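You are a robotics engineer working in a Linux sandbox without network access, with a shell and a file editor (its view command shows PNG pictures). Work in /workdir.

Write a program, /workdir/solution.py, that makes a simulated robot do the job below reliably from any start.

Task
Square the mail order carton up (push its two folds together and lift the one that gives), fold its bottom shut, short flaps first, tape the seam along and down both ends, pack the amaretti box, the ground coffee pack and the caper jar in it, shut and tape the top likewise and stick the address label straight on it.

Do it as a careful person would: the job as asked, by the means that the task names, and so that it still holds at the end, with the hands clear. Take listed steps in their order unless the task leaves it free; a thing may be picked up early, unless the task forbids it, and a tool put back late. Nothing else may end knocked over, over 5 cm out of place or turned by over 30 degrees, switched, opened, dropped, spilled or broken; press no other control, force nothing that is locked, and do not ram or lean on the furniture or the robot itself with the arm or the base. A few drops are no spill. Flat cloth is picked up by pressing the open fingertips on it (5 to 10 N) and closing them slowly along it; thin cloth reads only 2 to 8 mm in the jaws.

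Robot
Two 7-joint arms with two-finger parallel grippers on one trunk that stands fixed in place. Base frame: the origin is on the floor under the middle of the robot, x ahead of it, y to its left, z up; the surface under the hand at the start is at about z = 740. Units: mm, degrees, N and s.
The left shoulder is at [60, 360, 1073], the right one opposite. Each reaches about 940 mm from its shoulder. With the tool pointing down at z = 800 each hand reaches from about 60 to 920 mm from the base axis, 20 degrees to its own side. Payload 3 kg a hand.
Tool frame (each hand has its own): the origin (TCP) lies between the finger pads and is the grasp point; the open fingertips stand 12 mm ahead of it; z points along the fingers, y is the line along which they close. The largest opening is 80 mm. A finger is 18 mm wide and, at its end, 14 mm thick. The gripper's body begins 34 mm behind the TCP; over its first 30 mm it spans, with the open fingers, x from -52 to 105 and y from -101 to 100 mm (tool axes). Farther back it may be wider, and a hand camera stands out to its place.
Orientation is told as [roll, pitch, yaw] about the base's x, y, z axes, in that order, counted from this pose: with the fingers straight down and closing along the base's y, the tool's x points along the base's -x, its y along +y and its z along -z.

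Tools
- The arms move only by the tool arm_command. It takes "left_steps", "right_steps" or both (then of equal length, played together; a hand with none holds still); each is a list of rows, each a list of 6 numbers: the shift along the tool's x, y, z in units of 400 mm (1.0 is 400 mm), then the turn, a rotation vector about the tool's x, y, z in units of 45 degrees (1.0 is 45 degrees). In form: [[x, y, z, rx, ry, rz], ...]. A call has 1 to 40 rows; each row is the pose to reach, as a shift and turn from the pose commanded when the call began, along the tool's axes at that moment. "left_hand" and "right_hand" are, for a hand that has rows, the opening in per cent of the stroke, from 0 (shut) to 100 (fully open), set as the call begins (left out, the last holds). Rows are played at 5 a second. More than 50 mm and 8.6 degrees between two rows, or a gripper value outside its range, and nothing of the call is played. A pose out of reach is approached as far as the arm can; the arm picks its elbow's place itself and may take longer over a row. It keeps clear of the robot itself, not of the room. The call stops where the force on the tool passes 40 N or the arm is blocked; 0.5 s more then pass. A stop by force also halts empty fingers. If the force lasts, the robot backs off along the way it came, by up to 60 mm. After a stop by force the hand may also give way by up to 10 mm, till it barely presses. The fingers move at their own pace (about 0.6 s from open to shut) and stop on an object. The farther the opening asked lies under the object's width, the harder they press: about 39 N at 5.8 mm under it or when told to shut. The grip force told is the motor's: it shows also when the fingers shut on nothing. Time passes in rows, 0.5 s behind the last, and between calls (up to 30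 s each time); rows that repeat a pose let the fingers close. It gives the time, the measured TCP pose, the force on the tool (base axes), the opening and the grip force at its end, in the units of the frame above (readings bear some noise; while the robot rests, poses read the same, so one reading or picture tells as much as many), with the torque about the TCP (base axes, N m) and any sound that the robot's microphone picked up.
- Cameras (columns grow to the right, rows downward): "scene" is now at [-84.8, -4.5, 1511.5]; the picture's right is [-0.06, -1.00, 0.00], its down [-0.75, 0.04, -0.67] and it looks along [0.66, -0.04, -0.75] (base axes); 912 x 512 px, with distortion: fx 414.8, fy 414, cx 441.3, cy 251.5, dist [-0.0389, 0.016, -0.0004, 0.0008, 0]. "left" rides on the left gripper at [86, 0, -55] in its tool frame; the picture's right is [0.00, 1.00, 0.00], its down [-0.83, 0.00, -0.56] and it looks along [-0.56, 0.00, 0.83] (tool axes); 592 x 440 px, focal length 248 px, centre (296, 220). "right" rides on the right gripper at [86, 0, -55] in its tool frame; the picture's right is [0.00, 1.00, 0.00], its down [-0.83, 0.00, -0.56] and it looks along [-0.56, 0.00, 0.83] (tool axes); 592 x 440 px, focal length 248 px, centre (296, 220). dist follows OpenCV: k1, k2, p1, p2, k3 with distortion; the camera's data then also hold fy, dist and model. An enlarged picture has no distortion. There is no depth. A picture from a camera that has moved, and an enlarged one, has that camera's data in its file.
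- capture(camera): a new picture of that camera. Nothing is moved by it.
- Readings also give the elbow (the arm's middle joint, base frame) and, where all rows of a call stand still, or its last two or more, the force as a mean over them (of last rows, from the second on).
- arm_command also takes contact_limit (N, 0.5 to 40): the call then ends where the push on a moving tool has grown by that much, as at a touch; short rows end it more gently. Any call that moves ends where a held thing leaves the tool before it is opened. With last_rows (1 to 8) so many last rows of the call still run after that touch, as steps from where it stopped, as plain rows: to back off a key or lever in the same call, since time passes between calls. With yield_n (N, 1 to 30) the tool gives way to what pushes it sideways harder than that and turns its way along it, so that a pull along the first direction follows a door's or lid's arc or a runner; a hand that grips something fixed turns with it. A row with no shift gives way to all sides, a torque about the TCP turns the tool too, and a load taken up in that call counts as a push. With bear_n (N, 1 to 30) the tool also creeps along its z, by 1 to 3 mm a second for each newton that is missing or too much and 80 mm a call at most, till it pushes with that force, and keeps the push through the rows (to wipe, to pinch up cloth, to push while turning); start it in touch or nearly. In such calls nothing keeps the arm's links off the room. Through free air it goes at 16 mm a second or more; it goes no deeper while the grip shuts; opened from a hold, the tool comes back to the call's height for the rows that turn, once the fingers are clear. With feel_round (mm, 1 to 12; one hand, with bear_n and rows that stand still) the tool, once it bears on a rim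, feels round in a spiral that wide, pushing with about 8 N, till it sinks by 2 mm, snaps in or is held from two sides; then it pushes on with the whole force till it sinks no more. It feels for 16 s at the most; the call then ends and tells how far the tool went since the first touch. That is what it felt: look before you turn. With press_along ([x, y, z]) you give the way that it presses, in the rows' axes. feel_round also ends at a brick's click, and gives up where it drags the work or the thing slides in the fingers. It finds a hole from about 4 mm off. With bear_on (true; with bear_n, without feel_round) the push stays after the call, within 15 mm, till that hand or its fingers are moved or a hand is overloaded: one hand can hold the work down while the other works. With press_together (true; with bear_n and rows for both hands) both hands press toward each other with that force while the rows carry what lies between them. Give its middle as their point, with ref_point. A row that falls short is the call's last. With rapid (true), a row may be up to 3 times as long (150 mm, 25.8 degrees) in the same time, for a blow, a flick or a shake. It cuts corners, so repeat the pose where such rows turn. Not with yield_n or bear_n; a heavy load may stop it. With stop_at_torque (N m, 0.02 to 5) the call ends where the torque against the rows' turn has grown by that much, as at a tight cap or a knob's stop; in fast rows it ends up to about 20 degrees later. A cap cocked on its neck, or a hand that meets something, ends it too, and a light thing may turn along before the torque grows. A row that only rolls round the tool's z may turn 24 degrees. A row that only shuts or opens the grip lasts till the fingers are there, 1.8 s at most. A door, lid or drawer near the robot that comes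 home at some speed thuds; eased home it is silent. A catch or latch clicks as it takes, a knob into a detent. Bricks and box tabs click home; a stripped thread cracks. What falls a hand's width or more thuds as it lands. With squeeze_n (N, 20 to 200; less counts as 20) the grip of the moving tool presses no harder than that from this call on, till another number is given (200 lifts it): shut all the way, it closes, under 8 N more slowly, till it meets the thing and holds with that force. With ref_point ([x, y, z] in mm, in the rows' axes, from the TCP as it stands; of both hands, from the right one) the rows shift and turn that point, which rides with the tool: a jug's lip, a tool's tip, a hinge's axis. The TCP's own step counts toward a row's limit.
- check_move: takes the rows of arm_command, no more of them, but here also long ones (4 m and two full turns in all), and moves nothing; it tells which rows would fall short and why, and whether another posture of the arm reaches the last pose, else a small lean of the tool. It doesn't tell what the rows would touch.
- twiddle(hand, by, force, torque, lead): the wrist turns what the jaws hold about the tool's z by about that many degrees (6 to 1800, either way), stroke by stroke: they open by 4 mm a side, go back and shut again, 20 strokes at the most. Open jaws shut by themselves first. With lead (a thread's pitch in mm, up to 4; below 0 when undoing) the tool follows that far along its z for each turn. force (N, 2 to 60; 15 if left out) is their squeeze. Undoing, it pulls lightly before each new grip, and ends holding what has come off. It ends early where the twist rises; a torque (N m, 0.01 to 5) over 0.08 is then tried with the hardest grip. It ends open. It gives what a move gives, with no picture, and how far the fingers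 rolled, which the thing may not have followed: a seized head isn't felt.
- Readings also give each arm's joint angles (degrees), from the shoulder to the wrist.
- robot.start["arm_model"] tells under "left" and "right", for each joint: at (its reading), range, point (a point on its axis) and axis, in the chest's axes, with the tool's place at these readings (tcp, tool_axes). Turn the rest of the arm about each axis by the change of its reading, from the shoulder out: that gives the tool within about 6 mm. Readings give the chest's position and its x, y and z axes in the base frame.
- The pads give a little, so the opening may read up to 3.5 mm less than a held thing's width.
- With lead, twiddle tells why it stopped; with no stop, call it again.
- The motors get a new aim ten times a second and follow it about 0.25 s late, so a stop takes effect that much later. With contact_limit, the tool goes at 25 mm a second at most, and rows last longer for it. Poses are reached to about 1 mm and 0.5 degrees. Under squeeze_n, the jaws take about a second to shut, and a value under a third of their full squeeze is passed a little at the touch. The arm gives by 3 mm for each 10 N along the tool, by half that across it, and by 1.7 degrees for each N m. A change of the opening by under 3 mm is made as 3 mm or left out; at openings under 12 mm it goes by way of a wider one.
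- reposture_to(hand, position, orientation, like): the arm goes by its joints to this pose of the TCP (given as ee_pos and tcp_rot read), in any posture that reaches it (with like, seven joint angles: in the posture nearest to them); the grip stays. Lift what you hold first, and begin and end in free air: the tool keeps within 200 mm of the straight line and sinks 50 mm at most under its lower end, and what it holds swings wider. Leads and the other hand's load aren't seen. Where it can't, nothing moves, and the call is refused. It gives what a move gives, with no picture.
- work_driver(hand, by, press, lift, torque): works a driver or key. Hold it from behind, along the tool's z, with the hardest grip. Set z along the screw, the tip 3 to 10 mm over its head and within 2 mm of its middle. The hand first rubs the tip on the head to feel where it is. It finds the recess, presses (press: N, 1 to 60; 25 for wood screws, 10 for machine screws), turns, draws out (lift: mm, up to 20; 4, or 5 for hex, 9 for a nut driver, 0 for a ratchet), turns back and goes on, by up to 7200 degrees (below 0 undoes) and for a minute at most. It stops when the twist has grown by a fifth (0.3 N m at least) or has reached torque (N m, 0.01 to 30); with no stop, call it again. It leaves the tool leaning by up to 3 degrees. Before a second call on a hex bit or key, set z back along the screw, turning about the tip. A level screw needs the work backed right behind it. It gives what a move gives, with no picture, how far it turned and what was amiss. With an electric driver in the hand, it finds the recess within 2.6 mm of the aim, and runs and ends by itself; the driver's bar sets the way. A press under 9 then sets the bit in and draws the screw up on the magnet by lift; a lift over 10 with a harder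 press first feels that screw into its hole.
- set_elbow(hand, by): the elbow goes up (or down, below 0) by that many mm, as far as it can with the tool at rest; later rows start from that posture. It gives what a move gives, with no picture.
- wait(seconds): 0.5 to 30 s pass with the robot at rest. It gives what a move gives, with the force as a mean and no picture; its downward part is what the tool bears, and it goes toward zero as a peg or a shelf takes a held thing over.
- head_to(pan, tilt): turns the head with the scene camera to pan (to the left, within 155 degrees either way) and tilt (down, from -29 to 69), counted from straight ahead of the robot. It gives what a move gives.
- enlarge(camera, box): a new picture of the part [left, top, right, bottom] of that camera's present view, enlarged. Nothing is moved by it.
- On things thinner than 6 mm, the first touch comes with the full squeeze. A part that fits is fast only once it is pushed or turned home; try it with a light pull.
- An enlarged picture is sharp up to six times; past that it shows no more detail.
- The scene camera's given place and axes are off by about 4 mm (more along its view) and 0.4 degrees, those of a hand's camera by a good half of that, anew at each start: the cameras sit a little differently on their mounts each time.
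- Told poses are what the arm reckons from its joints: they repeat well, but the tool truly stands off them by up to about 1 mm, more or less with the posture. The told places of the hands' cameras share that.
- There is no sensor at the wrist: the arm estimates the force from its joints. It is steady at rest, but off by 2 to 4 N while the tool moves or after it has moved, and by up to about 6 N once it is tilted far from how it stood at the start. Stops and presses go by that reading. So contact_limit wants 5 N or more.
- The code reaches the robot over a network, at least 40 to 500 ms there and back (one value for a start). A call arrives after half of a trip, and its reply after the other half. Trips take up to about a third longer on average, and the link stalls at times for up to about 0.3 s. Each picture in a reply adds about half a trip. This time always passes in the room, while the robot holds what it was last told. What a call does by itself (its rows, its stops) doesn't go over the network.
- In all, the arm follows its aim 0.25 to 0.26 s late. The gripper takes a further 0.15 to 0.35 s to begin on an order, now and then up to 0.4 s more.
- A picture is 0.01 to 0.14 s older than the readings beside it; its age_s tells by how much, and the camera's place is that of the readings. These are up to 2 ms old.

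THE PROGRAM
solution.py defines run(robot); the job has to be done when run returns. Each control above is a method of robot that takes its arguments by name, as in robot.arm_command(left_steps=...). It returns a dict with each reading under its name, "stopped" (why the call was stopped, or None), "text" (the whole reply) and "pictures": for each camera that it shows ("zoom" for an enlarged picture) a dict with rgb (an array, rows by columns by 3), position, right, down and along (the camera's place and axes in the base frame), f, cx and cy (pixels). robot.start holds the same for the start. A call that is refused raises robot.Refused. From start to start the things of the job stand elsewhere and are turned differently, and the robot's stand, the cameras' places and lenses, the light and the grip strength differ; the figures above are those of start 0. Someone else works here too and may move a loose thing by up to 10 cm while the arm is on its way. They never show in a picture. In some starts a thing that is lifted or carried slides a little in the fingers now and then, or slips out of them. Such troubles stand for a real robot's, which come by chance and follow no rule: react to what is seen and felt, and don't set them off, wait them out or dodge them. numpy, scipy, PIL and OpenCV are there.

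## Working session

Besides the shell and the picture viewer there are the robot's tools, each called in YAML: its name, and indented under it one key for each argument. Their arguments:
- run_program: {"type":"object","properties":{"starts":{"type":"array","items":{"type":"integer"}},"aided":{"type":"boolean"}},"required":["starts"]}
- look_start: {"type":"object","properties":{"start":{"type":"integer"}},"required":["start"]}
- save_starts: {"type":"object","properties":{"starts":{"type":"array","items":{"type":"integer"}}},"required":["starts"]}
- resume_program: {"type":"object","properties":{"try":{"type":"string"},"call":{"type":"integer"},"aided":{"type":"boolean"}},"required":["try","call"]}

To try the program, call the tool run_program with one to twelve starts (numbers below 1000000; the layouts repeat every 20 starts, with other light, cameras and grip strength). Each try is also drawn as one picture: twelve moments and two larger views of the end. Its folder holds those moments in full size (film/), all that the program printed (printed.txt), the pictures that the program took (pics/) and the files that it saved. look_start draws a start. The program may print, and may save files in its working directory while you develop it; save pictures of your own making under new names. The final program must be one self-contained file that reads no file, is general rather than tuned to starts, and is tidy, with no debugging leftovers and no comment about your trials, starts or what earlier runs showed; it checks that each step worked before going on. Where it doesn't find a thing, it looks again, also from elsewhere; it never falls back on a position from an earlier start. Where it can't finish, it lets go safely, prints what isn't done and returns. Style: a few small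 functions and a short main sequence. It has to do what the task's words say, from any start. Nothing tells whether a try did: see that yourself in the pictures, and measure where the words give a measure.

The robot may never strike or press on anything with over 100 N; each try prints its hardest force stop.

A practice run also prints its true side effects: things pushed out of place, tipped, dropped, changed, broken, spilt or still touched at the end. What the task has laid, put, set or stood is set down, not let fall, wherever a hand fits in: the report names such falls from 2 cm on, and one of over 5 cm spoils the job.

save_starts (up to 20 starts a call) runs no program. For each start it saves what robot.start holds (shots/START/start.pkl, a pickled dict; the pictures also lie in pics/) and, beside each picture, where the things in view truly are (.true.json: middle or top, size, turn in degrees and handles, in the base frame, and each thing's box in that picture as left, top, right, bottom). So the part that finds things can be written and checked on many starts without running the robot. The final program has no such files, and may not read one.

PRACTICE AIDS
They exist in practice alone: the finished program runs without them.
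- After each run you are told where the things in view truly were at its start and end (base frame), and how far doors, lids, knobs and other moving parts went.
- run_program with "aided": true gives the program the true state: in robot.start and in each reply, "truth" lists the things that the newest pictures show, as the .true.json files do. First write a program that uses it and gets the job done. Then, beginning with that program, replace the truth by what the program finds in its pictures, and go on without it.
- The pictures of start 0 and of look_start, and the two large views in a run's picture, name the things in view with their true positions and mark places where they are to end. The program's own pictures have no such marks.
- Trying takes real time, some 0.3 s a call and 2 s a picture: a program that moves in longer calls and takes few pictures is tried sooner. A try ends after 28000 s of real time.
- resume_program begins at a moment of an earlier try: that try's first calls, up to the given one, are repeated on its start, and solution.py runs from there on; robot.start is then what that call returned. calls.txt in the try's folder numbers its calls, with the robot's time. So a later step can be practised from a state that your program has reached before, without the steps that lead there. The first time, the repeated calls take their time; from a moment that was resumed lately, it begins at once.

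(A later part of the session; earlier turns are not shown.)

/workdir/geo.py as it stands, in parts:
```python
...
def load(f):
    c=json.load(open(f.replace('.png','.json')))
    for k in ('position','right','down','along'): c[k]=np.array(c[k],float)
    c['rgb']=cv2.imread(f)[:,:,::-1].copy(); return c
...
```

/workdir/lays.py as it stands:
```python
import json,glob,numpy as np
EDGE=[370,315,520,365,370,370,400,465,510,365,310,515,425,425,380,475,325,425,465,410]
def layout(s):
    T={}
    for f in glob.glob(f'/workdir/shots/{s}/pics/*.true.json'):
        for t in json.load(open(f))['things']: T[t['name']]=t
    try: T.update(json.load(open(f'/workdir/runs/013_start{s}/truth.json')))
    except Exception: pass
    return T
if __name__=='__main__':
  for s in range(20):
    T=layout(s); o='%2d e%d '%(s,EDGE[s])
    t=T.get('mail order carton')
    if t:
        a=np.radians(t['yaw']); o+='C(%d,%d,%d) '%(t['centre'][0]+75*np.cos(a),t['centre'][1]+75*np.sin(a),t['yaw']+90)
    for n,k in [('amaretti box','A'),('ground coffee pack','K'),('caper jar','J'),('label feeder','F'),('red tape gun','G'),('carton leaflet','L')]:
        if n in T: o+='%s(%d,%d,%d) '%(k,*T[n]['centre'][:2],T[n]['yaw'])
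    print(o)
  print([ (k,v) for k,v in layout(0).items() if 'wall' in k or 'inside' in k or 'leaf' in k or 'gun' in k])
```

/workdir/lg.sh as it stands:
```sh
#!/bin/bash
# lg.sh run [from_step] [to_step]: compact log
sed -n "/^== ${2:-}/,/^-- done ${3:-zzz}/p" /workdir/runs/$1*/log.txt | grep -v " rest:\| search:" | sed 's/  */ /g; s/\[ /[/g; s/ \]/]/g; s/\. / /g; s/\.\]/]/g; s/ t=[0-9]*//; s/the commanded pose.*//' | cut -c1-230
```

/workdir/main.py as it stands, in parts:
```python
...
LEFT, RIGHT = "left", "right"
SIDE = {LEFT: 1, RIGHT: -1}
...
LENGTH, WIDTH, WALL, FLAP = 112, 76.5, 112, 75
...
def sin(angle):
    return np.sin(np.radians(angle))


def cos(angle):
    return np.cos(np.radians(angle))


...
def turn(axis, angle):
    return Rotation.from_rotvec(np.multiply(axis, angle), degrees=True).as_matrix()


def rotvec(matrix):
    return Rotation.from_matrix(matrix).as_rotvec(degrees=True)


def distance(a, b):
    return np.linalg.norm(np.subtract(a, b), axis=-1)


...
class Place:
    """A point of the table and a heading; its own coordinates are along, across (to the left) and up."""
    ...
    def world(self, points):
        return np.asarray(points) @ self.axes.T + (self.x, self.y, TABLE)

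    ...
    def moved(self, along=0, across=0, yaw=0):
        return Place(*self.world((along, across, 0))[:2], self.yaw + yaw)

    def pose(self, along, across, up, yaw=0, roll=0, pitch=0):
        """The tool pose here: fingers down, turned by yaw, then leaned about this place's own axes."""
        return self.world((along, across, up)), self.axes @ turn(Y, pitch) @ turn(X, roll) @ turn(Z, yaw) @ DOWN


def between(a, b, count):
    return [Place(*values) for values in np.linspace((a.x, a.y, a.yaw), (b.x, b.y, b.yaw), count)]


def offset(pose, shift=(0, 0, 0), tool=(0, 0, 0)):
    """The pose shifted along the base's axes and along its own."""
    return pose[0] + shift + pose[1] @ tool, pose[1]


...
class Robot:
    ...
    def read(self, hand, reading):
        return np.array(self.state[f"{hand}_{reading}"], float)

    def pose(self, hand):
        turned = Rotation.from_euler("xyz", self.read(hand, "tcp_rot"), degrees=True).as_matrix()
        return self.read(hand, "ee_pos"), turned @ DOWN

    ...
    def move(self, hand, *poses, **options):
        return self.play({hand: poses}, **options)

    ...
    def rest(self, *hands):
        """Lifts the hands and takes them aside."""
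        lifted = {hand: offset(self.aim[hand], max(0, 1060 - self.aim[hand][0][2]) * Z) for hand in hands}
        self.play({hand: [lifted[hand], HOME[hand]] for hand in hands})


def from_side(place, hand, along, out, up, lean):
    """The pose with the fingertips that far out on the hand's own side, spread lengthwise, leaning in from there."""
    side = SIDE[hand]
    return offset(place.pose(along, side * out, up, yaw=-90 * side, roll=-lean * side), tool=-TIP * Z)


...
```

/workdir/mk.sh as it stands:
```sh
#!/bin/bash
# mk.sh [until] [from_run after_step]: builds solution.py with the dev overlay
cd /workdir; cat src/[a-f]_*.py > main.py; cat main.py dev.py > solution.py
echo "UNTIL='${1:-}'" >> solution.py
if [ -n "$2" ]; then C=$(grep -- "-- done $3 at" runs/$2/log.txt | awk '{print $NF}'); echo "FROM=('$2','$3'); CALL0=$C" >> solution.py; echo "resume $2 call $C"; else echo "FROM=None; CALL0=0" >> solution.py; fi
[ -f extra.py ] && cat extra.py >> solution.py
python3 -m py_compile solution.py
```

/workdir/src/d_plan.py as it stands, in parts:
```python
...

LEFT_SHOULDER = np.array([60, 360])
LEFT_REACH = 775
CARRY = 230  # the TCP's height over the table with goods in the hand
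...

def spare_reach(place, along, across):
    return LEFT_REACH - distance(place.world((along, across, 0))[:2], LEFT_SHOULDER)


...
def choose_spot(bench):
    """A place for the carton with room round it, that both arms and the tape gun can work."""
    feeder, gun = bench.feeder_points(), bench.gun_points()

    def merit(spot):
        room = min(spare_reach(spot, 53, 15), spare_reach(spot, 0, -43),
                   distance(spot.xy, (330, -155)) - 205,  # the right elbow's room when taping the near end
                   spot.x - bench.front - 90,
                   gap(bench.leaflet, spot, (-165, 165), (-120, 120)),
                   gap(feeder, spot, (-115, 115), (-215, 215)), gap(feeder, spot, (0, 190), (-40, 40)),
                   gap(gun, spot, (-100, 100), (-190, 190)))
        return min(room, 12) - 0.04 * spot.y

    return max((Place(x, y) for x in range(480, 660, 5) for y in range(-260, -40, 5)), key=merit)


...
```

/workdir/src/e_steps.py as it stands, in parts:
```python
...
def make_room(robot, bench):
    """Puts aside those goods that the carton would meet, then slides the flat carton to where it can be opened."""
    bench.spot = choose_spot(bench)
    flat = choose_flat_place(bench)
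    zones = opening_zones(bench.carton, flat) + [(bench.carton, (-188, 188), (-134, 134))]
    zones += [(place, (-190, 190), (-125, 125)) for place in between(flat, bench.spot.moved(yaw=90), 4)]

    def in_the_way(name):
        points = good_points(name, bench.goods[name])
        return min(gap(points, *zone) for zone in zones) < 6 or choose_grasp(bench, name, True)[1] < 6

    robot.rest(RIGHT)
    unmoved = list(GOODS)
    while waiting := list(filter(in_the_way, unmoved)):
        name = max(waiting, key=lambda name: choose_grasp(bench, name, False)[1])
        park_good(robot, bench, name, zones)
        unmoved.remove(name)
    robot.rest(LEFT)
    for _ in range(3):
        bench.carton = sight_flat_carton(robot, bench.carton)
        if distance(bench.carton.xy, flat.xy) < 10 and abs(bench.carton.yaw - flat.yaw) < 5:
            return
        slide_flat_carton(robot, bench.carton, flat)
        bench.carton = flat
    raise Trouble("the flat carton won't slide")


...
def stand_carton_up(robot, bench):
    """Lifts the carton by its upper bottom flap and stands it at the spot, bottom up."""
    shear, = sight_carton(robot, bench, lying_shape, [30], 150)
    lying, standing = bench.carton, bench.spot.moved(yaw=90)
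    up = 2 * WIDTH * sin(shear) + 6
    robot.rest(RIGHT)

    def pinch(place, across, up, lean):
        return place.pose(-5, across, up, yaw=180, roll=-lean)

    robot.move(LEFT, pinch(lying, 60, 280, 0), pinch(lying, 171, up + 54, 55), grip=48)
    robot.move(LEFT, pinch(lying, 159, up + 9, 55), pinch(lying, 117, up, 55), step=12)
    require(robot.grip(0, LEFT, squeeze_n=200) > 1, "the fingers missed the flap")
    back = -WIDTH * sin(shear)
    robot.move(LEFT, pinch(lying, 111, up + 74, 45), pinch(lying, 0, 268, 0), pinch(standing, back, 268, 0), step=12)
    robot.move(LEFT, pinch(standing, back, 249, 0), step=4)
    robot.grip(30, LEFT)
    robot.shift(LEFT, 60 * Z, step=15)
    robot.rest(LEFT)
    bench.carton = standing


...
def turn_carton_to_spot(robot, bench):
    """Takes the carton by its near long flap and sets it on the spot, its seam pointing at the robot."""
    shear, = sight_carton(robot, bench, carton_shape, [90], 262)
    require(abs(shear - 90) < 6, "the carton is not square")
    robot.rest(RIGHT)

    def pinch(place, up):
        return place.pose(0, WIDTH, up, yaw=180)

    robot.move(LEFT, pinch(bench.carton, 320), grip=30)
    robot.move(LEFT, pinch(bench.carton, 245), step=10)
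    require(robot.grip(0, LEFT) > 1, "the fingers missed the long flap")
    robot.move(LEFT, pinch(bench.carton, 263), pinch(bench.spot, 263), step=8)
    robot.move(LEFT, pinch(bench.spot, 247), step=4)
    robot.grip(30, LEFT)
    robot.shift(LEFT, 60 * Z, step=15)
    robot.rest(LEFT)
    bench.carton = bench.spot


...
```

View /workdir/runs/049_start9/film.png

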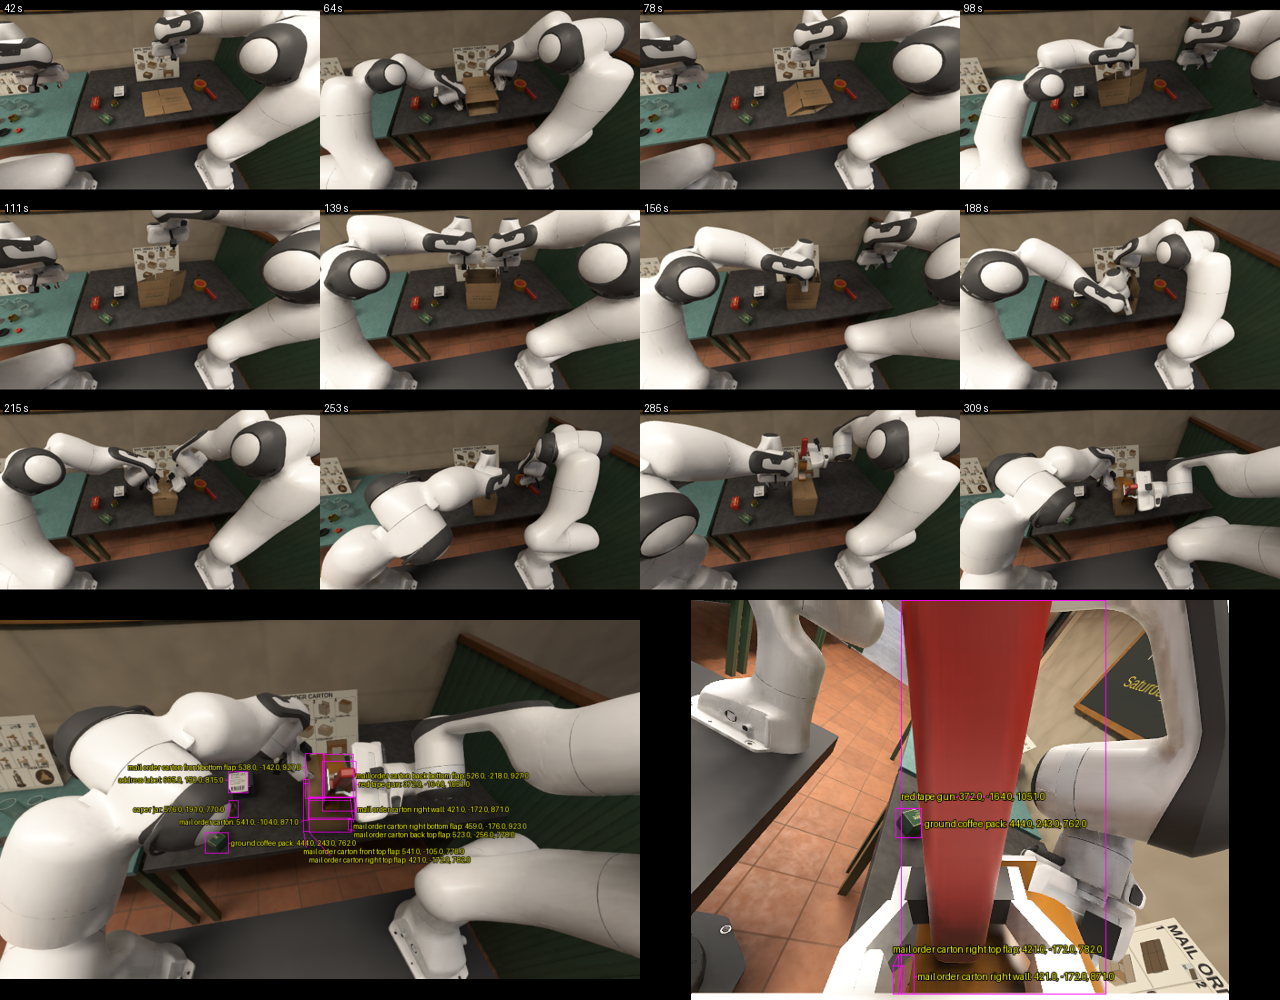

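```bash
cd /workdir && cat kin.py && tail -45 runs/044_start9/solution.py && head -c 2500 runs/044_start9/printed.txt; python3 tplan.py 2>&1 | tail -25
```

```text
import pickle,numpy as np
from scipy.spatial.transform import Rotation as Rot
AM=pickle.load(open('/workdir/shots/0/start.pkl','rb'))['arm_model']
CH=np.array([0,0,1072.8])
def rod(a,t):
    K=np.array([[0,-a[2],a[1]],[a[2],0,-a[0]],[-a[1],a[0],0]]); return np.eye(3)+np.sin(t)*K+(1-np.cos(t))*K@K
class Arm:
    def __init__(s,h):
        m=AM[h]; s.at=np.array(m['at']); s.rg=np.array(m['range']); s.pt=np.array(m['point'])+CH
        s.ax=np.array(m['axis']); s.ax/=np.linalg.norm(s.ax,axis=1)[:,None]; s.tcp=np.array(m['tcp'])+CH; s.R=np.array(m['tool_axes']).T
    def fk(s,q):
        R=np.eye(3); t=np.zeros(3); P=[];A=[]
        for i in range(7):
            p=R@s.pt[i]+t; a=R@s.ax[i]; P.append(p); A.append(a)
            M=rod(a,np.radians(q[i]-s.at[i])); R=M@R; t=M@(t-p)+p
        return R@s.tcp+t,R@s.R,np.array(P),np.array(A)
    def ik(s,p,R,q,it=60,null=0.1):
        q=np.array(q,float); mid=s.rg.mean(1); hw=(s.rg[:,1]-s.rg[:,0])/2
        for k in range(it):
            p1,R1,P,A=s.fk(q); e=np.r_[(p-p1)/300,Rot.from_matrix(R@R1.T).as_rotvec()]
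            J=np.r_[np.cross(A,p1-P).T/300,A.T]; Ji=J.T@np.linalg.inv(J@J.T+1e-3*np.eye(6))
            u=(q-mid)/hw; g=-null*u**5*(k<it-8)
            d=Ji@e+(np.eye(7)-Ji@J)@g; d*=min(1,.3/(np.abs(d).max()+1e-9))
            q=np.clip(q+np.degrees(d),s.rg[:,0]+1,s.rg[:,1]-1)
        p1,R1,P,A=s.fk(q)
        return q,np.linalg.norm(p-p1)+3*np.degrees(Rot.from_matrix(R@R1.T).magnitude()),P
    def margin(s,q): return np.minimum(q-s.rg[:,0],s.rg[:,1]-q).min()
    def track(s,poses,q=None,show=True):
        from lib0 import lerp,angle
        q=s.at if q is None else q; a=s.fk(q)[:2]; worst=(0,999)
        for b in poses:
            b=(np.array(b[0],float),b[1]); n=int(max(1,np.linalg.norm(b[0]-a[0])/40,angle(a[1],b[1])/8)); m=999;E=0
            for k in range(1,n+1):
                q,e,P=s.ik(*lerp(a,b,k/n),q,14); m=min(m,s.margin(q)); E=max(E,e)
            if show: print('  p',b[0].round(),'q',q.round(),'err %.0f margin %.0f'%(E,m),'elbow',P[3].round(),'wrist',P[4].round())
            a=b
        return q
ARM={h:Arm(h) for h in ('left','right')}
    def G(l,z,t,s=0): return gunpose(B.at(l,s,H+1.8+z),t,-B.el)
    def mv(*pts,**kw): return b.path(right=[G(*p) for p in pts],**kw)
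    mv((100,90,30,-250),(150,10,10,-150),(150,-20,0,-60),(145,-45,0)); mv((128,-45,0),step=5); look('near')
    for l in (124,121,119):
        mv((l,-45,0),step=2); b.wait(.5); b.st('l%d'%l,[Rr])
        if V(*b.last['right_ft_force'])@B.el>3: break
    mv((l,0,0),step=5); mv(*[(110+10*np.cos(a),10*np.sin(a),np.degrees(a)/9) for a in np.radians([30,60,90])],step=3); mv((70,10,10),step=5); look('top')
    b.by(L,(0,0,30),step=5); b.by(L,(0,170,60),hand=80,step=25)
    mv((0,10,10),(-80,10,15),step=5); look('top2')
    R=B.R@frame((0,-0.64,-.77),X)
    b.go(L,B.at(30,90,H+62),R); b.go(L,B.at(30,60,H+27),step=10); b.go(L,B.at(30,60,H+10),step=2)
    mv((-110,10,12),(-116,8,12),(-120,3,12),(-120,-3,12),(-118,-9,15),step=4); look('round')
    mv((-118,-13,25),(-117.5,-18,35),(-117,-25,44),step=4,ang=3); mv((-117,-50,44),step=5); look('down')
    for t in (36,30,24):
        a=np.radians(t); mv((-105-max(12,25*np.cos(a)-13*np.sin(a)),-50,t),step=4,ang=2); b.st('t%d'%t,[Rr])
    b.by(Rr,-20*B.el,step=4); b.by(Rr,(-10,-70,20),step=10); look('off')
    b.by(L,(0,20,30),step=8); b.by(L,(0,100,60)); b.by(Rr,(0,-150,60))
import re
def run(robot):
    b=Bot(robot)
    b.path(left=[((480,330,1080),R0)],right=[((480,-420,1080),R0)]); b.joints()
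    def chk(**kw):
        try: r=robot.check_move(**{h+'_steps':b.rows(h,[(V(*p),R) for p,R in v]) for h,v in kw.items()})
        except robot.Refused as e: print(e); return 'R'
        return r['text']
    def stages(B):
        S={}
        def P(sg,l,z,t=3,tilt=18):
            p,R=B.side(sg,t,z,-sg*l,tilt); return p-sg*54*B.el,R
        S['short']={h:[P(SG[h],*a) for a in [(135,310,120),(130,225),(70,215),(92,146),(130,150),(62,96)]] for h in SG}
        S['long']={h:[B.side(SG[h],*a) for a in [(140,310),(100,245),(32,192),(175,130),(80,170),(32,117)]] for h in SG}
        for H in (187.5,112):
            S['tape%d'%H]={Rr:[gunpose(B.at(l,s,H+1.8+z),t) for l,z,t,s in [(100,90,30,-250),(150,10,10,-150),(145,-45,0,0),(119,-45,0,0),(110,10,10,0),(-80,10,15,0),(-118,-9,15,0),(-117,-25,44,0),(-117,-50,44,0),(-122,-50,24,0),(-150,-30,24,-70)]]}
        def Q(sg,g,h0,h1,Rf,a,gap):
            T=rot(B.es,a); a_=np.radians(a); return B.at(0,0,h0*np.cos(a_)+h1*np.sin(a_)+12)+T@B.R@(V(*g)+(0,sg*(92+gap),0)),T@Rf
        S['turn']={h:[B.side(SG[h],180,280)]+[Q(SG[h],(-68,0,75),94.7,114,B.side(SG[h],0,0,tilt=82)[1],a,0) for a in (0,45,90)]+[Q(SG[h],(-15.5,0,68),114,94.7,rot(B.es,-90)@B.side(SG[h],0,0,tilt=78)[1]@rot(Z,180),a,0) for a in (0,45,90)] for h in SG}
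        S['pack']={L:[(B.at(53,15,230),R0),(B.at(53,15,77),R0),(B.at(0,-43,230),rpy(0,0,-90)),(B.at(0,-43,69),rpy(0,0,-90)),(B.at(-53,15,230),rpy(0,0,-179)),(B.at(-53,15,77),rpy(0,0,-179))]}
        Rl=frame(V(np.cos(.87),0,-np.sin(.87)),-Z)
        S['label']={Rr:[((480,-300,1050),frame(-Z,-X)),(B.at(0,-35,244),Rl),(B.at(-39,-35,142),Rl),(B.at(-85,-35,164),Rl)]}
        return S
    out={}
    for x in (480,510,540,580,620,660):
        for y in (-80,-130,-180,-230,-280):
            for n,kw in stages(Box((x,y),0)).items(): out['%s %d %d'%(n,x,y)]=chk(**kw)
    json.dump(out,open('chk.json','w'))
   q [  5. -22.  -1. 141.  -0.  62.   4.] [ -0. -22.  -7. 140.  -3.  62.  -6.]
0 spot [535 -80] flat (572,-210,33)->(545,-240,90) 39 15 reach 149 3  a r54 s0->(580,250,0) g r47 s0->(730,220,0) [86, 56, 26] 1.3s
1 spot [ 520 -225] flat (551,-433,113)->(545,-285,100) 48 15 reach 143 -32  g r79 s0->(640,220,0) a r3 s36->(430,100,0) [81, 54, 22] 1.3s
2 spot [ 625 -100] flat (672,-243,71)->(620,-210,90) 38 44 reach 106 -24  a r13 s0->(760,310,0) g r19 s23->(640,160,0) [23, 16, 24] 1.1s
3 spot [ 535 -200] flat (560,-202,113)->(560,-202,113) 27 57 reach 212 22  a r14 s36->(490,220,0) g r30 s0->(760,280,0) [89, 61, 30] 1.3s
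4 spot [ 515 -230] flat (610,-268,109)->(530,-270,80) 13 0 reach 112 -11  g r22 s0->(730,220,0) [34, 82, 15] 0.9s
5 spot [ 545 -185] flat (562,-160,60)->(545,-90,100) 16 15 reach 261 113  g r63 s0->(460,190,-90) c r42 s0->(550,190,0) [45, 7, 17] 1.2s
6 spot [ 545 -185] flat (596,-286,73)->(545,-225,90) 15 46 reach 158 15  a r118 s0->(610,100,-90) [34, 33, 27] 0.9s
7 spot [ 570 -160] flat (624,-275,75)->(575,-270,90) 17 18 reach 107 -38  a r59 s0->(580,220,0) g r24 s0->(640,100,-90) [31, 56, 58] 1.2s
8 spot [ 615 -115] flat (663,-272,95)->(620,-210,90) 92 60 reach 106 -24  a r55 s0->(790,310,0) [46, 21, 62] 0.8s
9 spot [ 545 -185] flat (560,-210,90)->(560,-210,90) 98 32 reach 155 16  a r85 s0->(460,100,0) [40, 60, 20] 0.9s
10 spot [ 535 -200] flat (498,-106,96)->(530,-90,110) 4 18 reach 299 124  a r67 s0->(430,280,0) c r48 s0->(670,310,0) [87, 24, 43] 1.2s
11 spot [ 620 -105] flat (732,-413,64)->(620,-210,90) 23 114 reach 106 -24  a r41 s0->(700,160,-90) c r25 s0->(760,310,0) g r93 s0->(640,310,0) [68, 49, 29] 1.4s
12 spot [ 545 -185] flat (715,-290,81)->(545,-195,110) 12 17 reach 224 37  a r109 s0->(640,100,0) g r58 s0->(670,250,0) [41, 67, 53] 1.3s
13 spot [ 545 -185] flat (726,-211,85)->(530,-210,100) 9 34 reach 205 36  g r18 s0->(700,280,0) a r15 s6->(520,310,0) [56, 65, 49] 1.2s
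14 spot [ 540 -195] flat (612,-246,98)->(545,-240,90) 29 20 reach 149 3  a r27 s0->(700,250,0) g r11 s36->(490,100,-90) [43, 34, 22] 1.3s
15 spot [ 580 -155] flat (635,-303,79)->(575,-210,90) 18 48 reach 143 6  c r17 s0->(760,280,0) [50, 60, 57] 0.8s
16 spot [ 545 -185] flat (535,-258,86)->(535,-258,86) 42 35 reach 133 -5  c r34 s0->(430,280,0) [43, 10, 57] 0.9s
17 spot [ 515 -230] flat (589,-297,109)->(530,-270,60) 5 4 reach 45 -11  a r16 s35->(760,250,0) [88, 49, 25] 1.0s
18 spot [ 570 -160] flat (610,-284,88)->(575,-210,90) 16 43 reach 143 6  a r89 s0->(580,190,0) g r22 s0->(640,310,0) [37, 37, 42] 1.2s
19 spot [ 540 -195] flat (554,-284,77)->(545,-255,90) 17 18 reach 139 -8  a r68 s0->(670,190,0) g r57 s0->(520,130,0) [73, 24, 35] 1.3s
```

```bash
cd /workdir && cat > extra.py <<'EOF'
def scan(robot, bench):
    robot.rest(LEFT, RIGHT)
    def chk(paths):
        kw = {}
        for h, poses in paths.items():
            p0, a0 = robot.aim[h]
            kw[h + '_steps'] = [np.r_[(p - p0) @ a0 / 400, rotvec(a0.T @ a) / 45].tolist() for p, a in poses]
        try: return robot.controls.check_move(**kw)['text'].split('clock:')[0]
        except Exception as e: return 'REFUSED ' + str(e)
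    def stages(box):
        S = {}
        for nm, sg in (('short', 1), ('shortx', -1)):
            S[nm] = {h: [from_side(box, h, -sg * SIDE[h] * (e + 54), o, z, 18) for e, z, o in [(135, 313, 120), (135, 293, 3), (130, 225, 3), (70, 214, 3), (92, 146, 3), (130, 150, 3), (62, 96, 3)]] for h in SIDE}
        S['long'] = {h: [from_side(box, h, 0, o, z, 40) for o, z in [(140, 310), (100, 245), (32, 192), (175, 130), (80, 170), (32, 117)]] for h in SIDE}
        for rim in (187, 112):
            def gun(along, up, tilt, across=0):
                return offset(box.pose(along, across, rim + 2 + up, yaw=-90, roll=90, pitch=-tilt), tool=(181, 34, 0))
            hold, hold2 = box.pose(-70, 0, rim + 11), from_side(box, LEFT, 30, 52, rim + 1, 40)
            up = box.pose(-70, 170, rim + 100)
            S['tape%d' % rim] = {RIGHT: [gun(*p) for p in [(100,90,30,-250),(150,10,10,-150),(145,-45,0),(119,-45,0),(110,10,10),(70,10,10),(70,10,10),(-80,10,15),(-80,10,15),(-118,-9,15),(-117,-25,44),(-117,-50,44),(-122,-50,24),(-150,-30,24,-70)]],
                                 LEFT: [box.pose(-70, 0, rim + 130)] + [hold] * 5 + [up, up] + [hold2] * 6}
        o = Place(0, 0)
        def Q(h, g, hs, axes, a):
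            t = box.axes @ turn(Y, a)
            return box.world((0, 0, hs[0] * cos(a) + hs[1] * sin(a) + 12)) + t @ (g[0], SIDE[h] * 92, g[1]), t @ axes
        S['turn'] = {h: [from_side(box, h, -68, 170, 290, 40)] + [Q(h, (-68, 75), (94.7, 114), from_side(o, h, 0, 0, 0, 82)[1], a) for a in (0, 45, 90)]
                     + [Q(h, (-15.5, 68), (114, 94.7), turn(Y, -90) @ from_side(o, h, 0, 0, 0, 78)[1] @ turn(Z, 180), a) for a in (0, 45, 90)] for h in SIDE}
        S['pack'] = {LEFT: [box.pose(52, 15, 230), box.pose(60, 15, 77), box.pose(3, -41, 230, -90), box.pose(3, -41, 69, -90), box.pose(-40, 15, 230, -179), box.pose(-57, 15, 77, -179), box.pose(0, 76, 263, -179)]}
        S['label'] = {RIGHT: [box.pose(-60, -60, 320, yaw=90)] + [box.pose(a - 6, -36, 114 + u, yaw=90, pitch=-40) for a, u in ((0, 135), (-39, 28), (-85, 50), (-130, 150))]}
        return S
    out = {}
    for yaw in (0, 10, 20):
        for x in (490, 520, 550, 600, 650):
            for y in (-100, -160, -220):
                for n, paths in stages(Place(x, y, yaw)).items(): out['%s %d %d %d' % (n, yaw, x, y)] = chk(paths)
    _json.dump(out, open('chk.json', 'w'))
STEPS = (make_room, scan)
EOF
./mk.sh scan 045_start9 make_room
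```

```text
resume 045_start9 call 22
```

resume_program:
  try: "045_start9"
  call: 22
  aided: true

```text
start 9: the program ran to its end; ended at 88 s after 361 calls; force stops 0; side effects: none; picture: runs/050_start9/film.png
truly, at the start (base frame, mm): mail order carton middle [560.0, -135.0, 742.0], turned -90.0 degrees; amaretti box middle [468.0, 77.0, 765.0], turned 88.0 degrees; mail order carton inside top [510.0, -135.0, 818.0], turned -90.0 degrees; ground coffee pack middle [444.0, 243.0, 762.0], turned -133.0 degrees; caper jar middle [576.0, 191.0, 770.0], turned 104.0 degrees; address label middle [665.0, 150.0, 815.0], turned -90.0 degrees; label feeder middle [691.0, 150.0, 777.0], turned -90.0 degrees; mail order carton back bottom flap middle [466.0, -285.0, 751.0], turned to 0.0 degrees (shut 90.0, open 0.0); mail order carton back wall middle [560.0, -285.0, 751.0], turned to 178.0 degrees (shut 90.0, open 0.0); mail order carton front bottom flap middle [466.0, -135.0, 742.0], turned to 0.0 degrees (shut 90.0, open 0.0); mail order carton left bottom flap middle [470.0, -100.0, 748.0], turned to 0.0 degrees (shut 90.0, open 0.0); mail order carton left wall middle [560.0, -100.0, 748.0], turned to 2.0 degrees (shut 90.0, open 0.0); mail order carton back top flap middle [654.0, -285.0, 751.0], turned to 0.0 degrees (shut 90.0, open 0.0); mail order carton front top flap middle [654.0, -135.0, 742.0], turned to 0.0 degrees (shut 90.0, open 0.0); mail order carton left top flap middle [650.0, -100.0, 748.0], turned to 0.0 degrees (shut 90.0, open 0.0)
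truly, at the end (base frame, mm): mail order carton middle [560.0, -135.0, 742.0], turned -90.0 degrees; amaretti box middle [609.0, 340.0, 765.0], turned -180.0 degrees; mail order carton inside top [510.0, -135.0, 818.0], turned -90.0 degrees; ground coffee pack middle [444.0, 243.0, 762.0], turned -133.0 degrees; caper jar middle [576.0, 191.0, 770.0], turned 104.0 degrees; address label middle [665.0, 150.0, 815.0], turned -90.0 degrees; red tape gun middle [634.0, -566.0, 769.0], turned 10.0 degrees; mail order carton right bottom flap middle [470.0, -320.0, 744.0], turned to -0.0 degrees (shut 90.0, open 0.0); mail order carton right wall middle [560.0, -320.0, 744.0], turned to 2.0 degrees (shut 90.0, open 0.0); mail order carton back bottom flap middle [466.0, -285.0, 751.0], turned to 0.0 degrees (shut 90.0, open 0.0)
truly, parts that move: mail order carton back bottom flap turns from 90 (shut) to 0 (open) degrees: 0 at the start, 0 to 0 on the way, 0 at the end; mail order carton back wall turns from 90 (shut) to 0 (open) degrees: 178 at the start, 178 to 178 on the way, 178 at the end; mail order carton front bottom flap turns from 90 (shut) to 0 (open) degrees: 0 at the start, 0 to 0 on the way, 0 at the end; mail order carton left bottom flap turns from 90 (shut) to 0 (open) degrees: 0 at the start, 0 to 0 on the way, 0 at the end; mail order carton left wall turns from 90 (shut) to 0 (open) degrees: 2 at the start, 2 to 2 on the way, 2 at the end; mail order carton back top flap turns from 90 (shut) to 0 (open) degrees: 0 at the start, 0 to 0 on the way, 0 at the end; mail order carton front top flap turns from 90 (shut) to 0 (open) degrees: 0 at the start, 0 to 0 on the way, 0 at the end; mail order carton left top flap turns from 90 (shut) to 0 (open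) degrees: 0 at the start, 0 to 0 on the way, 0 at the end
reached scan call 383
clock 46.0 real 109 s
```

```bash
cd /workdir && cat > chk2.py <<'EOF'
import json,re,sys,glob,collections
d=json.load(open(glob.glob('runs/%s*/chk.json'%sys.argv[1])[0]))
ex=collections.Counter(re.sub(r'[-\d.]+','#',v)[:160] for v in d.values())
for k,n in ex.most_common(6): print(n,repr(k))
print([v for v in d.values() if len(v)>200][0][:900])
EOF
python3 chk2.py 050; cat chk.py
```

```text
287 'every row is in reach'
8 'right hand would fall short: row # (row #: the arm is stretched; short by # mm and # degrees; another posture of the arm reaches the last pose)'
7 'left hand would fall short: row #, #, # (row #: the arm is stretched; short by # mm and # degrees; another posture of the arm reaches the last pose)'
7 'left hand would fall short: row #, #, #, #, # (row #: the arm is stretched; short by # mm and # degrees; another posture of the arm reaches the last pose)'
6 'right hand would fall short: row #, #, #, # (row #: the arm is stretched; short by # mm and # degrees; another posture of the arm reaches the last pose)'
5 'right hand would fall short: row #, # (row #: the arm is stretched; short by # mm and # degrees; another posture of the arm reaches the last pose)'
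left hand would fall short: row 2, 3, 4, 5, 6, 7 (row 2: the arm is stretched; short by 109.0 mm and 0.0 degrees; no clear posture reaches the last pose from here; it does with the tool turned by [-17.0, -24.0, 6.0] degrees about the base axes)
import json,glob,re
o=json.load(open(sorted(glob.glob('runs/*/chk.json'))[-1]))
names=list(dict.fromkeys(k.split()[0] for k in o)); xs=list(dict.fromkeys(k.split()[1] for k in o)); ys=list(dict.fromkeys(k.split()[2] for k in o))
def f(v):
    if v.startswith('every'): return '.'
    out=[]
    for m in re.finditer(r'(left|right) hand would fall short: row ([\d, ]+)\(row \d+: ([^;]*); short by ([\d.]+) mm and ([\d.]+)',v):
        why=m[3]; why='j'+why[6] if why.startswith('joint') else ('arm' if 'other arm' in why else why[:14])
        out.append('%s%s:%s:%d'%(m[1][0],m[2].replace(' ','')[:7],why,float(m[4])))
    return '/'.join(out) or v[:30]
for n in names:
    print(n,ys)
    for x in xs:
        r=[f(o['%s %s %s'%(n,x,y)]) for y in ys]
        if any(a!='.' for a in r): print('  ',x,' | '.join(r))
```

```bash
cd /workdir && cat > chk.py <<'EOF'
import json,glob,re
o=json.load(open(sorted(glob.glob('runs/*/chk.json'))[-1]))
ks=[k.split() for k in o]; U=lambda i:list(dict.fromkeys(k[i] for k in ks))
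def f(v):
    if v.startswith('every'): return '.'
    out=[]
    for m in re.finditer(r'(left|right) hand would fall short: row ([\d, ]+)\(row \d+: ([^;]*); short by ([\d.]+) mm and ([\d.]+)',v):
        why=m[3]; why='j'+why[6] if why.startswith('joint') else ('arm' if 'other arm' in why else 'far' if 'stretched' in why else why[:14])
        out.append('%s%s:%s:%d'%(m[1][0],m[2].replace(' ','')[:5],why,float(m[4])))
    return '/'.join(out) or v[:30]
for n in U(0):
  for w in U(1):
    for x in U(2):
        r=[f(o['%s %s %s %s'%(n,w,x,y)]) for y in U(3)]
        if any(a!='.' for a in r): print(n,w,x,' | '.join(r))
print(U(3))
EOF
python3 chk.py
```

```text
short 0 650 r2,3:far:89 | . | .
short 10 650 r1,2,3:far:39 | r1,2,3:far:32 | l2:arm:16/r1,2:far:30
short 20 490 . | . | l2:arm:17
short 20 520 . | . | l2,3:arm:31
short 20 550 . | . | l2,3:arm:45
short 20 600 l2:arm:14/r1,2:far:18 | l2:arm:9/r1:far:8 | l2,3:arm:53/r1:far:3
short 20 650 r1,2,3:far:71 | l2:arm:9/r1,2,3:far:61 | l2,3:arm:58/r1,2,3:far:55
shortx 0 490 . | . | l2:far:16
shortx 0 520 . | . | l2,3,6:far:59
shortx 0 550 . | l2,3:far:44 | l2,3,4:far:110
shortx 0 600 l2,3,6:far:89 | l1,2,3:far:16 | l1,2,3:far:47
shortx 0 650 l1,2,3:far:42 | l1,2,3:far:67 | l1,2,3:far:96
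shortx 10 550 . | . | l2,3,6:far:39
shortx 10 600 l2:far:12 | l2,3,6:far:60 | l2,3,4:far:109
shortx 10 650 l2,3,4:far:107 | l1,2,3:far:18 | l1,2,3:far:46
shortx 20 600 . | l2:far:4 | l2,3,6:far:46
shortx 20 650 l2,3:far:33 | l2,3,4:far:70 | l2,3,4:far:109
tape187 0 490 r11,12:j4:40 | r11,12:j4:51 | r11,12:j4:35
tape187 0 520 r11:j4:8 | r11,12:j4:19 | .
tape187 10 490 r11:j4:8 | . | .
tape187 10 650 . | r2,3:far:32 | l1:far:6/r2,3,4:far:94
tape187 20 600 r2:far:22 | r2:far:59 | r1,2,3:far:42
tape187 20 650 r1,2,3:far:58 | r1,2,3:far:94 | l1,2:far:18/r1,2,3:far:117
tape112 0 490 r11,12:j4:31 | r11,12:j4:43 | r11:j4:13
tape112 10 650 r3:far:21 | r2,3:far:22 | r2,3:far:76
tape112 20 600 r2:far:17 | r2:far:43 | r2,3:far:135
tape112 20 650 r1,2,3:far:24 | r1,2,3:far:67 | r1,2,3:far:94
turn 20 650 r4:far:6 | r4:far:11 | r4:far:22
pack 0 600 . | . | l1,2,3:far:19
pack 0 650 . | l1,2,3:far:18 | l1,2,3:far:63
pack 10 600 . | . | l1,2,3:far:9
pack 10 650 . | l1,2,3:far:8 | l1,2,3:far:53
pack 20 600 . | . | l3,4,5:far:121
pack 20 650 . | l3,4,5:far:94 | l1,2,3:far:42
['-100', '-160', '-220']
```

```bash
cd /workdir && rm extra.py && python3 - <<'EOF'
s=open('src/d_plan.py').read()
s=s.replace('''LEFT_SHOULDER = np.array([60, 360])
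''','''SHOULDER = {LEFT: (60, 360), RIGHT: (60, -360)}
''')
s=s.replace('''def spare_reach(place, along, across):
    return LEFT_REACH - distance(place.world((along, across, 0))[:2], LEFT_SHOULDER)
''','''def reach(hand, place, along, across):
    return distance(place.world((along, across, 0))[:2], SHOULDER[hand])


def spare_reach(place, along, across):
    return LEFT_REACH - reach(LEFT, place, along, across)
''')
s=s.replace('''                   distance(spot.xy, (330, -155)) - 205,  # the right elbow's room when taping the near end
''','''                   reach(RIGHT, spot, -270, -205) - 225, 800 - reach(RIGHT, spot, 189, 0),  # to work both ends
''')
s=s.replace('''    return max((Place(x, y) for x in range(480, 660, 5) for y in range(-260, -40, 5)), key=merit)''','''    return max((Place(x, y, np.clip((630 - x) / 9, 0, 10)) for x in range(480, 660, 5) for y in range(-260, -40, 5)), key=merit)''')
s=s.replace("between(flat, bench.spot.moved(yaw=90), 4)","between(flat, Place(*bench.spot.xy, 90), 4)")
open('src/d_plan.py','w').write(s)
s=open('src/e_steps.py').read()
s=s.replace("between(flat, bench.spot.moved(yaw=90), 4)","between(flat, Place(*bench.spot.xy, 90), 4)")
s=s.replace("lying, standing = bench.carton, bench.spot.moved(yaw=90)","lying, standing = bench.carton, Place(*bench.spot.xy, 90)")
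s=s.replace('''    robot.rest(RIGHT)

    def pinch(place, up):
        return place.pose(0, WIDTH, up, yaw=180)
''','''    robot.rest(RIGHT)
    there = bench.spot.moved(13, 0, 4)  # lifted, it springs back a little, and folding the short flaps turns it

    def pinch(place, up):
        return place.pose(0, WIDTH, up, yaw=180)
''')
s=s.replace('''pinch(bench.spot, 263), step=8)
    robot.move(LEFT, pinch(bench.spot, 247), step=4)''','''pinch(there, 263), step=8)
    robot.move(LEFT, pinch(there, 247), step=4)''')
open('src/e_steps.py','w').write(s)
EOF
./mk.sh splay_top; python3 tplan.py | cut -c1-150; cat tplan.py | head -40
```

```text
0 spot [ 510 -205] flat (572,-210,33)->(545,-240,90) 39 15 reach 149 3  a r54 s0->(580,250,0) g r47 s0->(730,220,0) [91, 56, 33] 1.5s
1 spot [ 485 -235] flat (551,-433,113)->(545,-285,100) 48 15 reach 143 -32  g r79 s0->(640,220,0) a r3 s36->(430,100,0) [93, 54, 34] 1.4s
2 spot [ 620 -115] flat (672,-243,71)->(620,-210,90) 38 44 reach 106 -24  a r13 s0->(760,310,0) g r19 s23->(640,160,0) [23, 30, 24] 1.2s
3 spot [ 510 -205] flat (560,-202,113)->(560,-202,113) 27 57 reach 212 22  a r14 s36->(490,220,0) g r30 s0->(760,280,0) [89, 61, 30] 1.4s
4 spot [ 510 -205] flat (610,-268,109)->(530,-270,80) 13 0 reach 112 -11  g r22 s0->(730,220,0) [34, 82, 15] 1.1s
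5 spot [ 510 -205] flat (562,-160,60)->(545,-90,100) 16 15 reach 261 113  g r63 s0->(460,190,-90) c r42 s0->(550,190,0) [45, 7, 17] 1.4s
6 spot [ 510 -205] flat (596,-286,73)->(545,-225,90) 15 46 reach 158 15  a r118 s0->(610,100,-90) [34, 33, 27] 1.1s
7 spot [ 570 -160] flat (624,-275,75)->(575,-270,90) 17 18 reach 107 -38  a r59 s0->(580,220,0) g r24 s0->(730,280,0) [96, 58, 65] 1.4s
8 spot [ 615 -115] flat (663,-272,95)->(620,-210,90) 92 60 reach 106 -24  a r55 s0->(790,310,0) [46, 21, 62] 0.9s
9 spot [ 510 -205] flat (560,-210,90)->(560,-210,90) 98 32 reach 155 16  a r85 s0->(460,100,0) [40, 60, 20] 1.1s
10 spot [ 510 -205] flat (498,-106,96)->(530,-90,110) 4 18 reach 299 124  a r67 s0->(430,280,0) c r48 s0->(670,310,0) [87, 24, 43] 1.4s
11 spot [ 615 -120] flat (732,-413,64)->(620,-210,90) 23 114 reach 106 -24  a r41 s0->(700,160,0) c r25 s0->(760,280,0) g r93 s0->(640,280,0) [32, 37,
12 spot [ 530 -190] flat (715,-290,81)->(545,-195,110) 12 17 reach 224 37  a r109 s0->(640,100,0) g r58 s0->(670,250,0) [27, 67, 53] 1.4s
13 spot [ 530 -190] flat (726,-211,85)->(530,-210,100) 9 34 reach 205 36  g r18 s0->(700,280,0) a r15 s6->(520,310,0) [56, 65, 49] 1.5s
14 spot [ 505 -210] flat (612,-246,98)->(545,-240,90) 29 20 reach 149 3  a r27 s0->(700,250,0) g r11 s36->(490,100,-90) [43, 34, 22] 1.4s
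15 spot [ 580 -150] flat (635,-303,79)->(575,-210,90) 18 48 reach 143 6  c r17 s0->(760,280,0) [50, 60, 57] 0.9s
16 spot [ 510 -205] flat (535,-258,86)->(535,-258,86) 42 35 reach 133 -5  c r34 s0->(430,280,0) [43, 10, 57] 1.1s
17 spot [ 515 -225] flat (589,-297,109)->(530,-270,60) 5 4 reach 45 -11  a r16 s35->(760,250,0) [88, 49, 25] 1.1s
18 spot [ 570 -160] flat (610,-284,88)->(575,-210,90) 16 43 reach 143 6  a r89 s0->(580,190,0) g r22 s0->(640,310,0) [37, 37, 42] 1.4s
19 spot [ 515 -200] flat (554,-284,77)->(545,-255,90) 17 18 reach 139 -8  a r68 s0->(670,190,0) g r57 s0->(520,130,0) [73, 24, 35] 1.4s
import time
exec(''.join(open(f'/workdir/src/{f}.py').read() for f in ('a_geometry','b_vision','c_motion','d_plan','e_steps')))
from lays import *
def bench_of(s):
    T=layout(s); P=lambda n,d=0: Place(*T[n]['centre'][:2],T[n]['yaw']+d)
    c=P('mail order carton').moved(75,0,180) if 'mail order carton' in T else Place(572,-210,33)
    leaf=P('carton leaflet').world(block(np.arange(-210,211,20),[-96],[0])) if 'carton leaflet' in T else block([EDGE[s]+400],range(-500,0,20),[740])
    g=P('red tape gun') if 'red tape gun' in T else Place(c.x+60,c.y-370,10)
    return Bench(EDGE[s],EDGE[s]*0+400 if s!=1 else 318,leaf,c,g,P('address label',90),{n:Place(*P(n).xy,wrap(P(n).yaw,180)) for n in GOODS})
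if __name__=='__main__':
  for s in range(20):
    t0=time.time(); b=bench_of(s); b.spot=choose_spot(b); f=choose_flat_place(b)
    fixed=np.concatenate([b.feeder_points(),b.gun_points(),b.leaflet])
    zones=opening_zones(b.carton,f); gaps=[int(gap(fixed,*z)) for z in zones]
    zones+=[(b.carton,(-188,188),(-134,134))]+[(place,(-190,190),(-125,125)) for place in between(f,b.spot.moved(yaw=90),4)]
    o=''; un=list(GOODS)
    while w:=[n for n in un if min(gap(good_points(n,b.goods[n]),*z) for z in zones)<6 or choose_grasp(b,n,True)[1]<6]:
        n=max(w,key=lambda n:choose_grasp(b,n,False)[1]); g,r=choose_grasp(b,n,False); p=choose_parking(b,n,zones)
        o+=' %s r%d s%d->(%d,%d,%d)'%(n[0],r,distance(g.xy,b.goods[n].xy),p.x,p.y,p.yaw); b.goods[n]=p; un.remove(n)
    print(s,'spot',b.spot.xy,'flat (%d,%d,%d)->(%d,%d,%d)'%(b.carton.x,b.carton.y,b.carton.yaw,f.x,f.y,f.yaw),min(gaps[:4]),min(gaps[4:]),'reach',int(spare_reach(f,205,0)),int(spare_reach(f,0,0)),o,[int(choose_grasp(b,n,True)[1]) for n in GOODS],'%.1fs'%(time.time()-t0))
```

```bash
cd /workdir && python3 - <<'EOF'
s=open('src/d_plan.py').read()
s=s.replace("return min(room, 12) - 0.04 * spot.y","return min(room, 12) - 0.04 * distance(spot.xy, (545, -190))")
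open('src/d_plan.py','w').write(s)
EOF
./mk.sh splay_top; python3 tplan.py | cut -c1-22 | tr '\n' ' '
```

```text
0 spot [ 545 -180] fla 1 spot [ 485 -235] fla 2 spot [ 620 -115] fla 3 spot [ 535 -185] fla 4 spot [ 515 -195] fla 5 spot [ 545 -180] fla 6 spot [ 545 -180] fla 7 spot [ 570 -160] fla 8 spot [ 615 -115] fla 9 spot [ 545 -180] fla 10 spot [ 535 -185] fl 11 spot [ 615 -120] fl 12 spot [ 545 -180] fl 13 spot [ 545 -180] fl 14 spot [ 505 -210] fl 15 spot [ 580 -150] fl 16 spot [ 530 -185] fl 17 spot [ 515 -225] fl 18 spot [ 570 -160] fl 19 spot [ 545 -180] fl 
```

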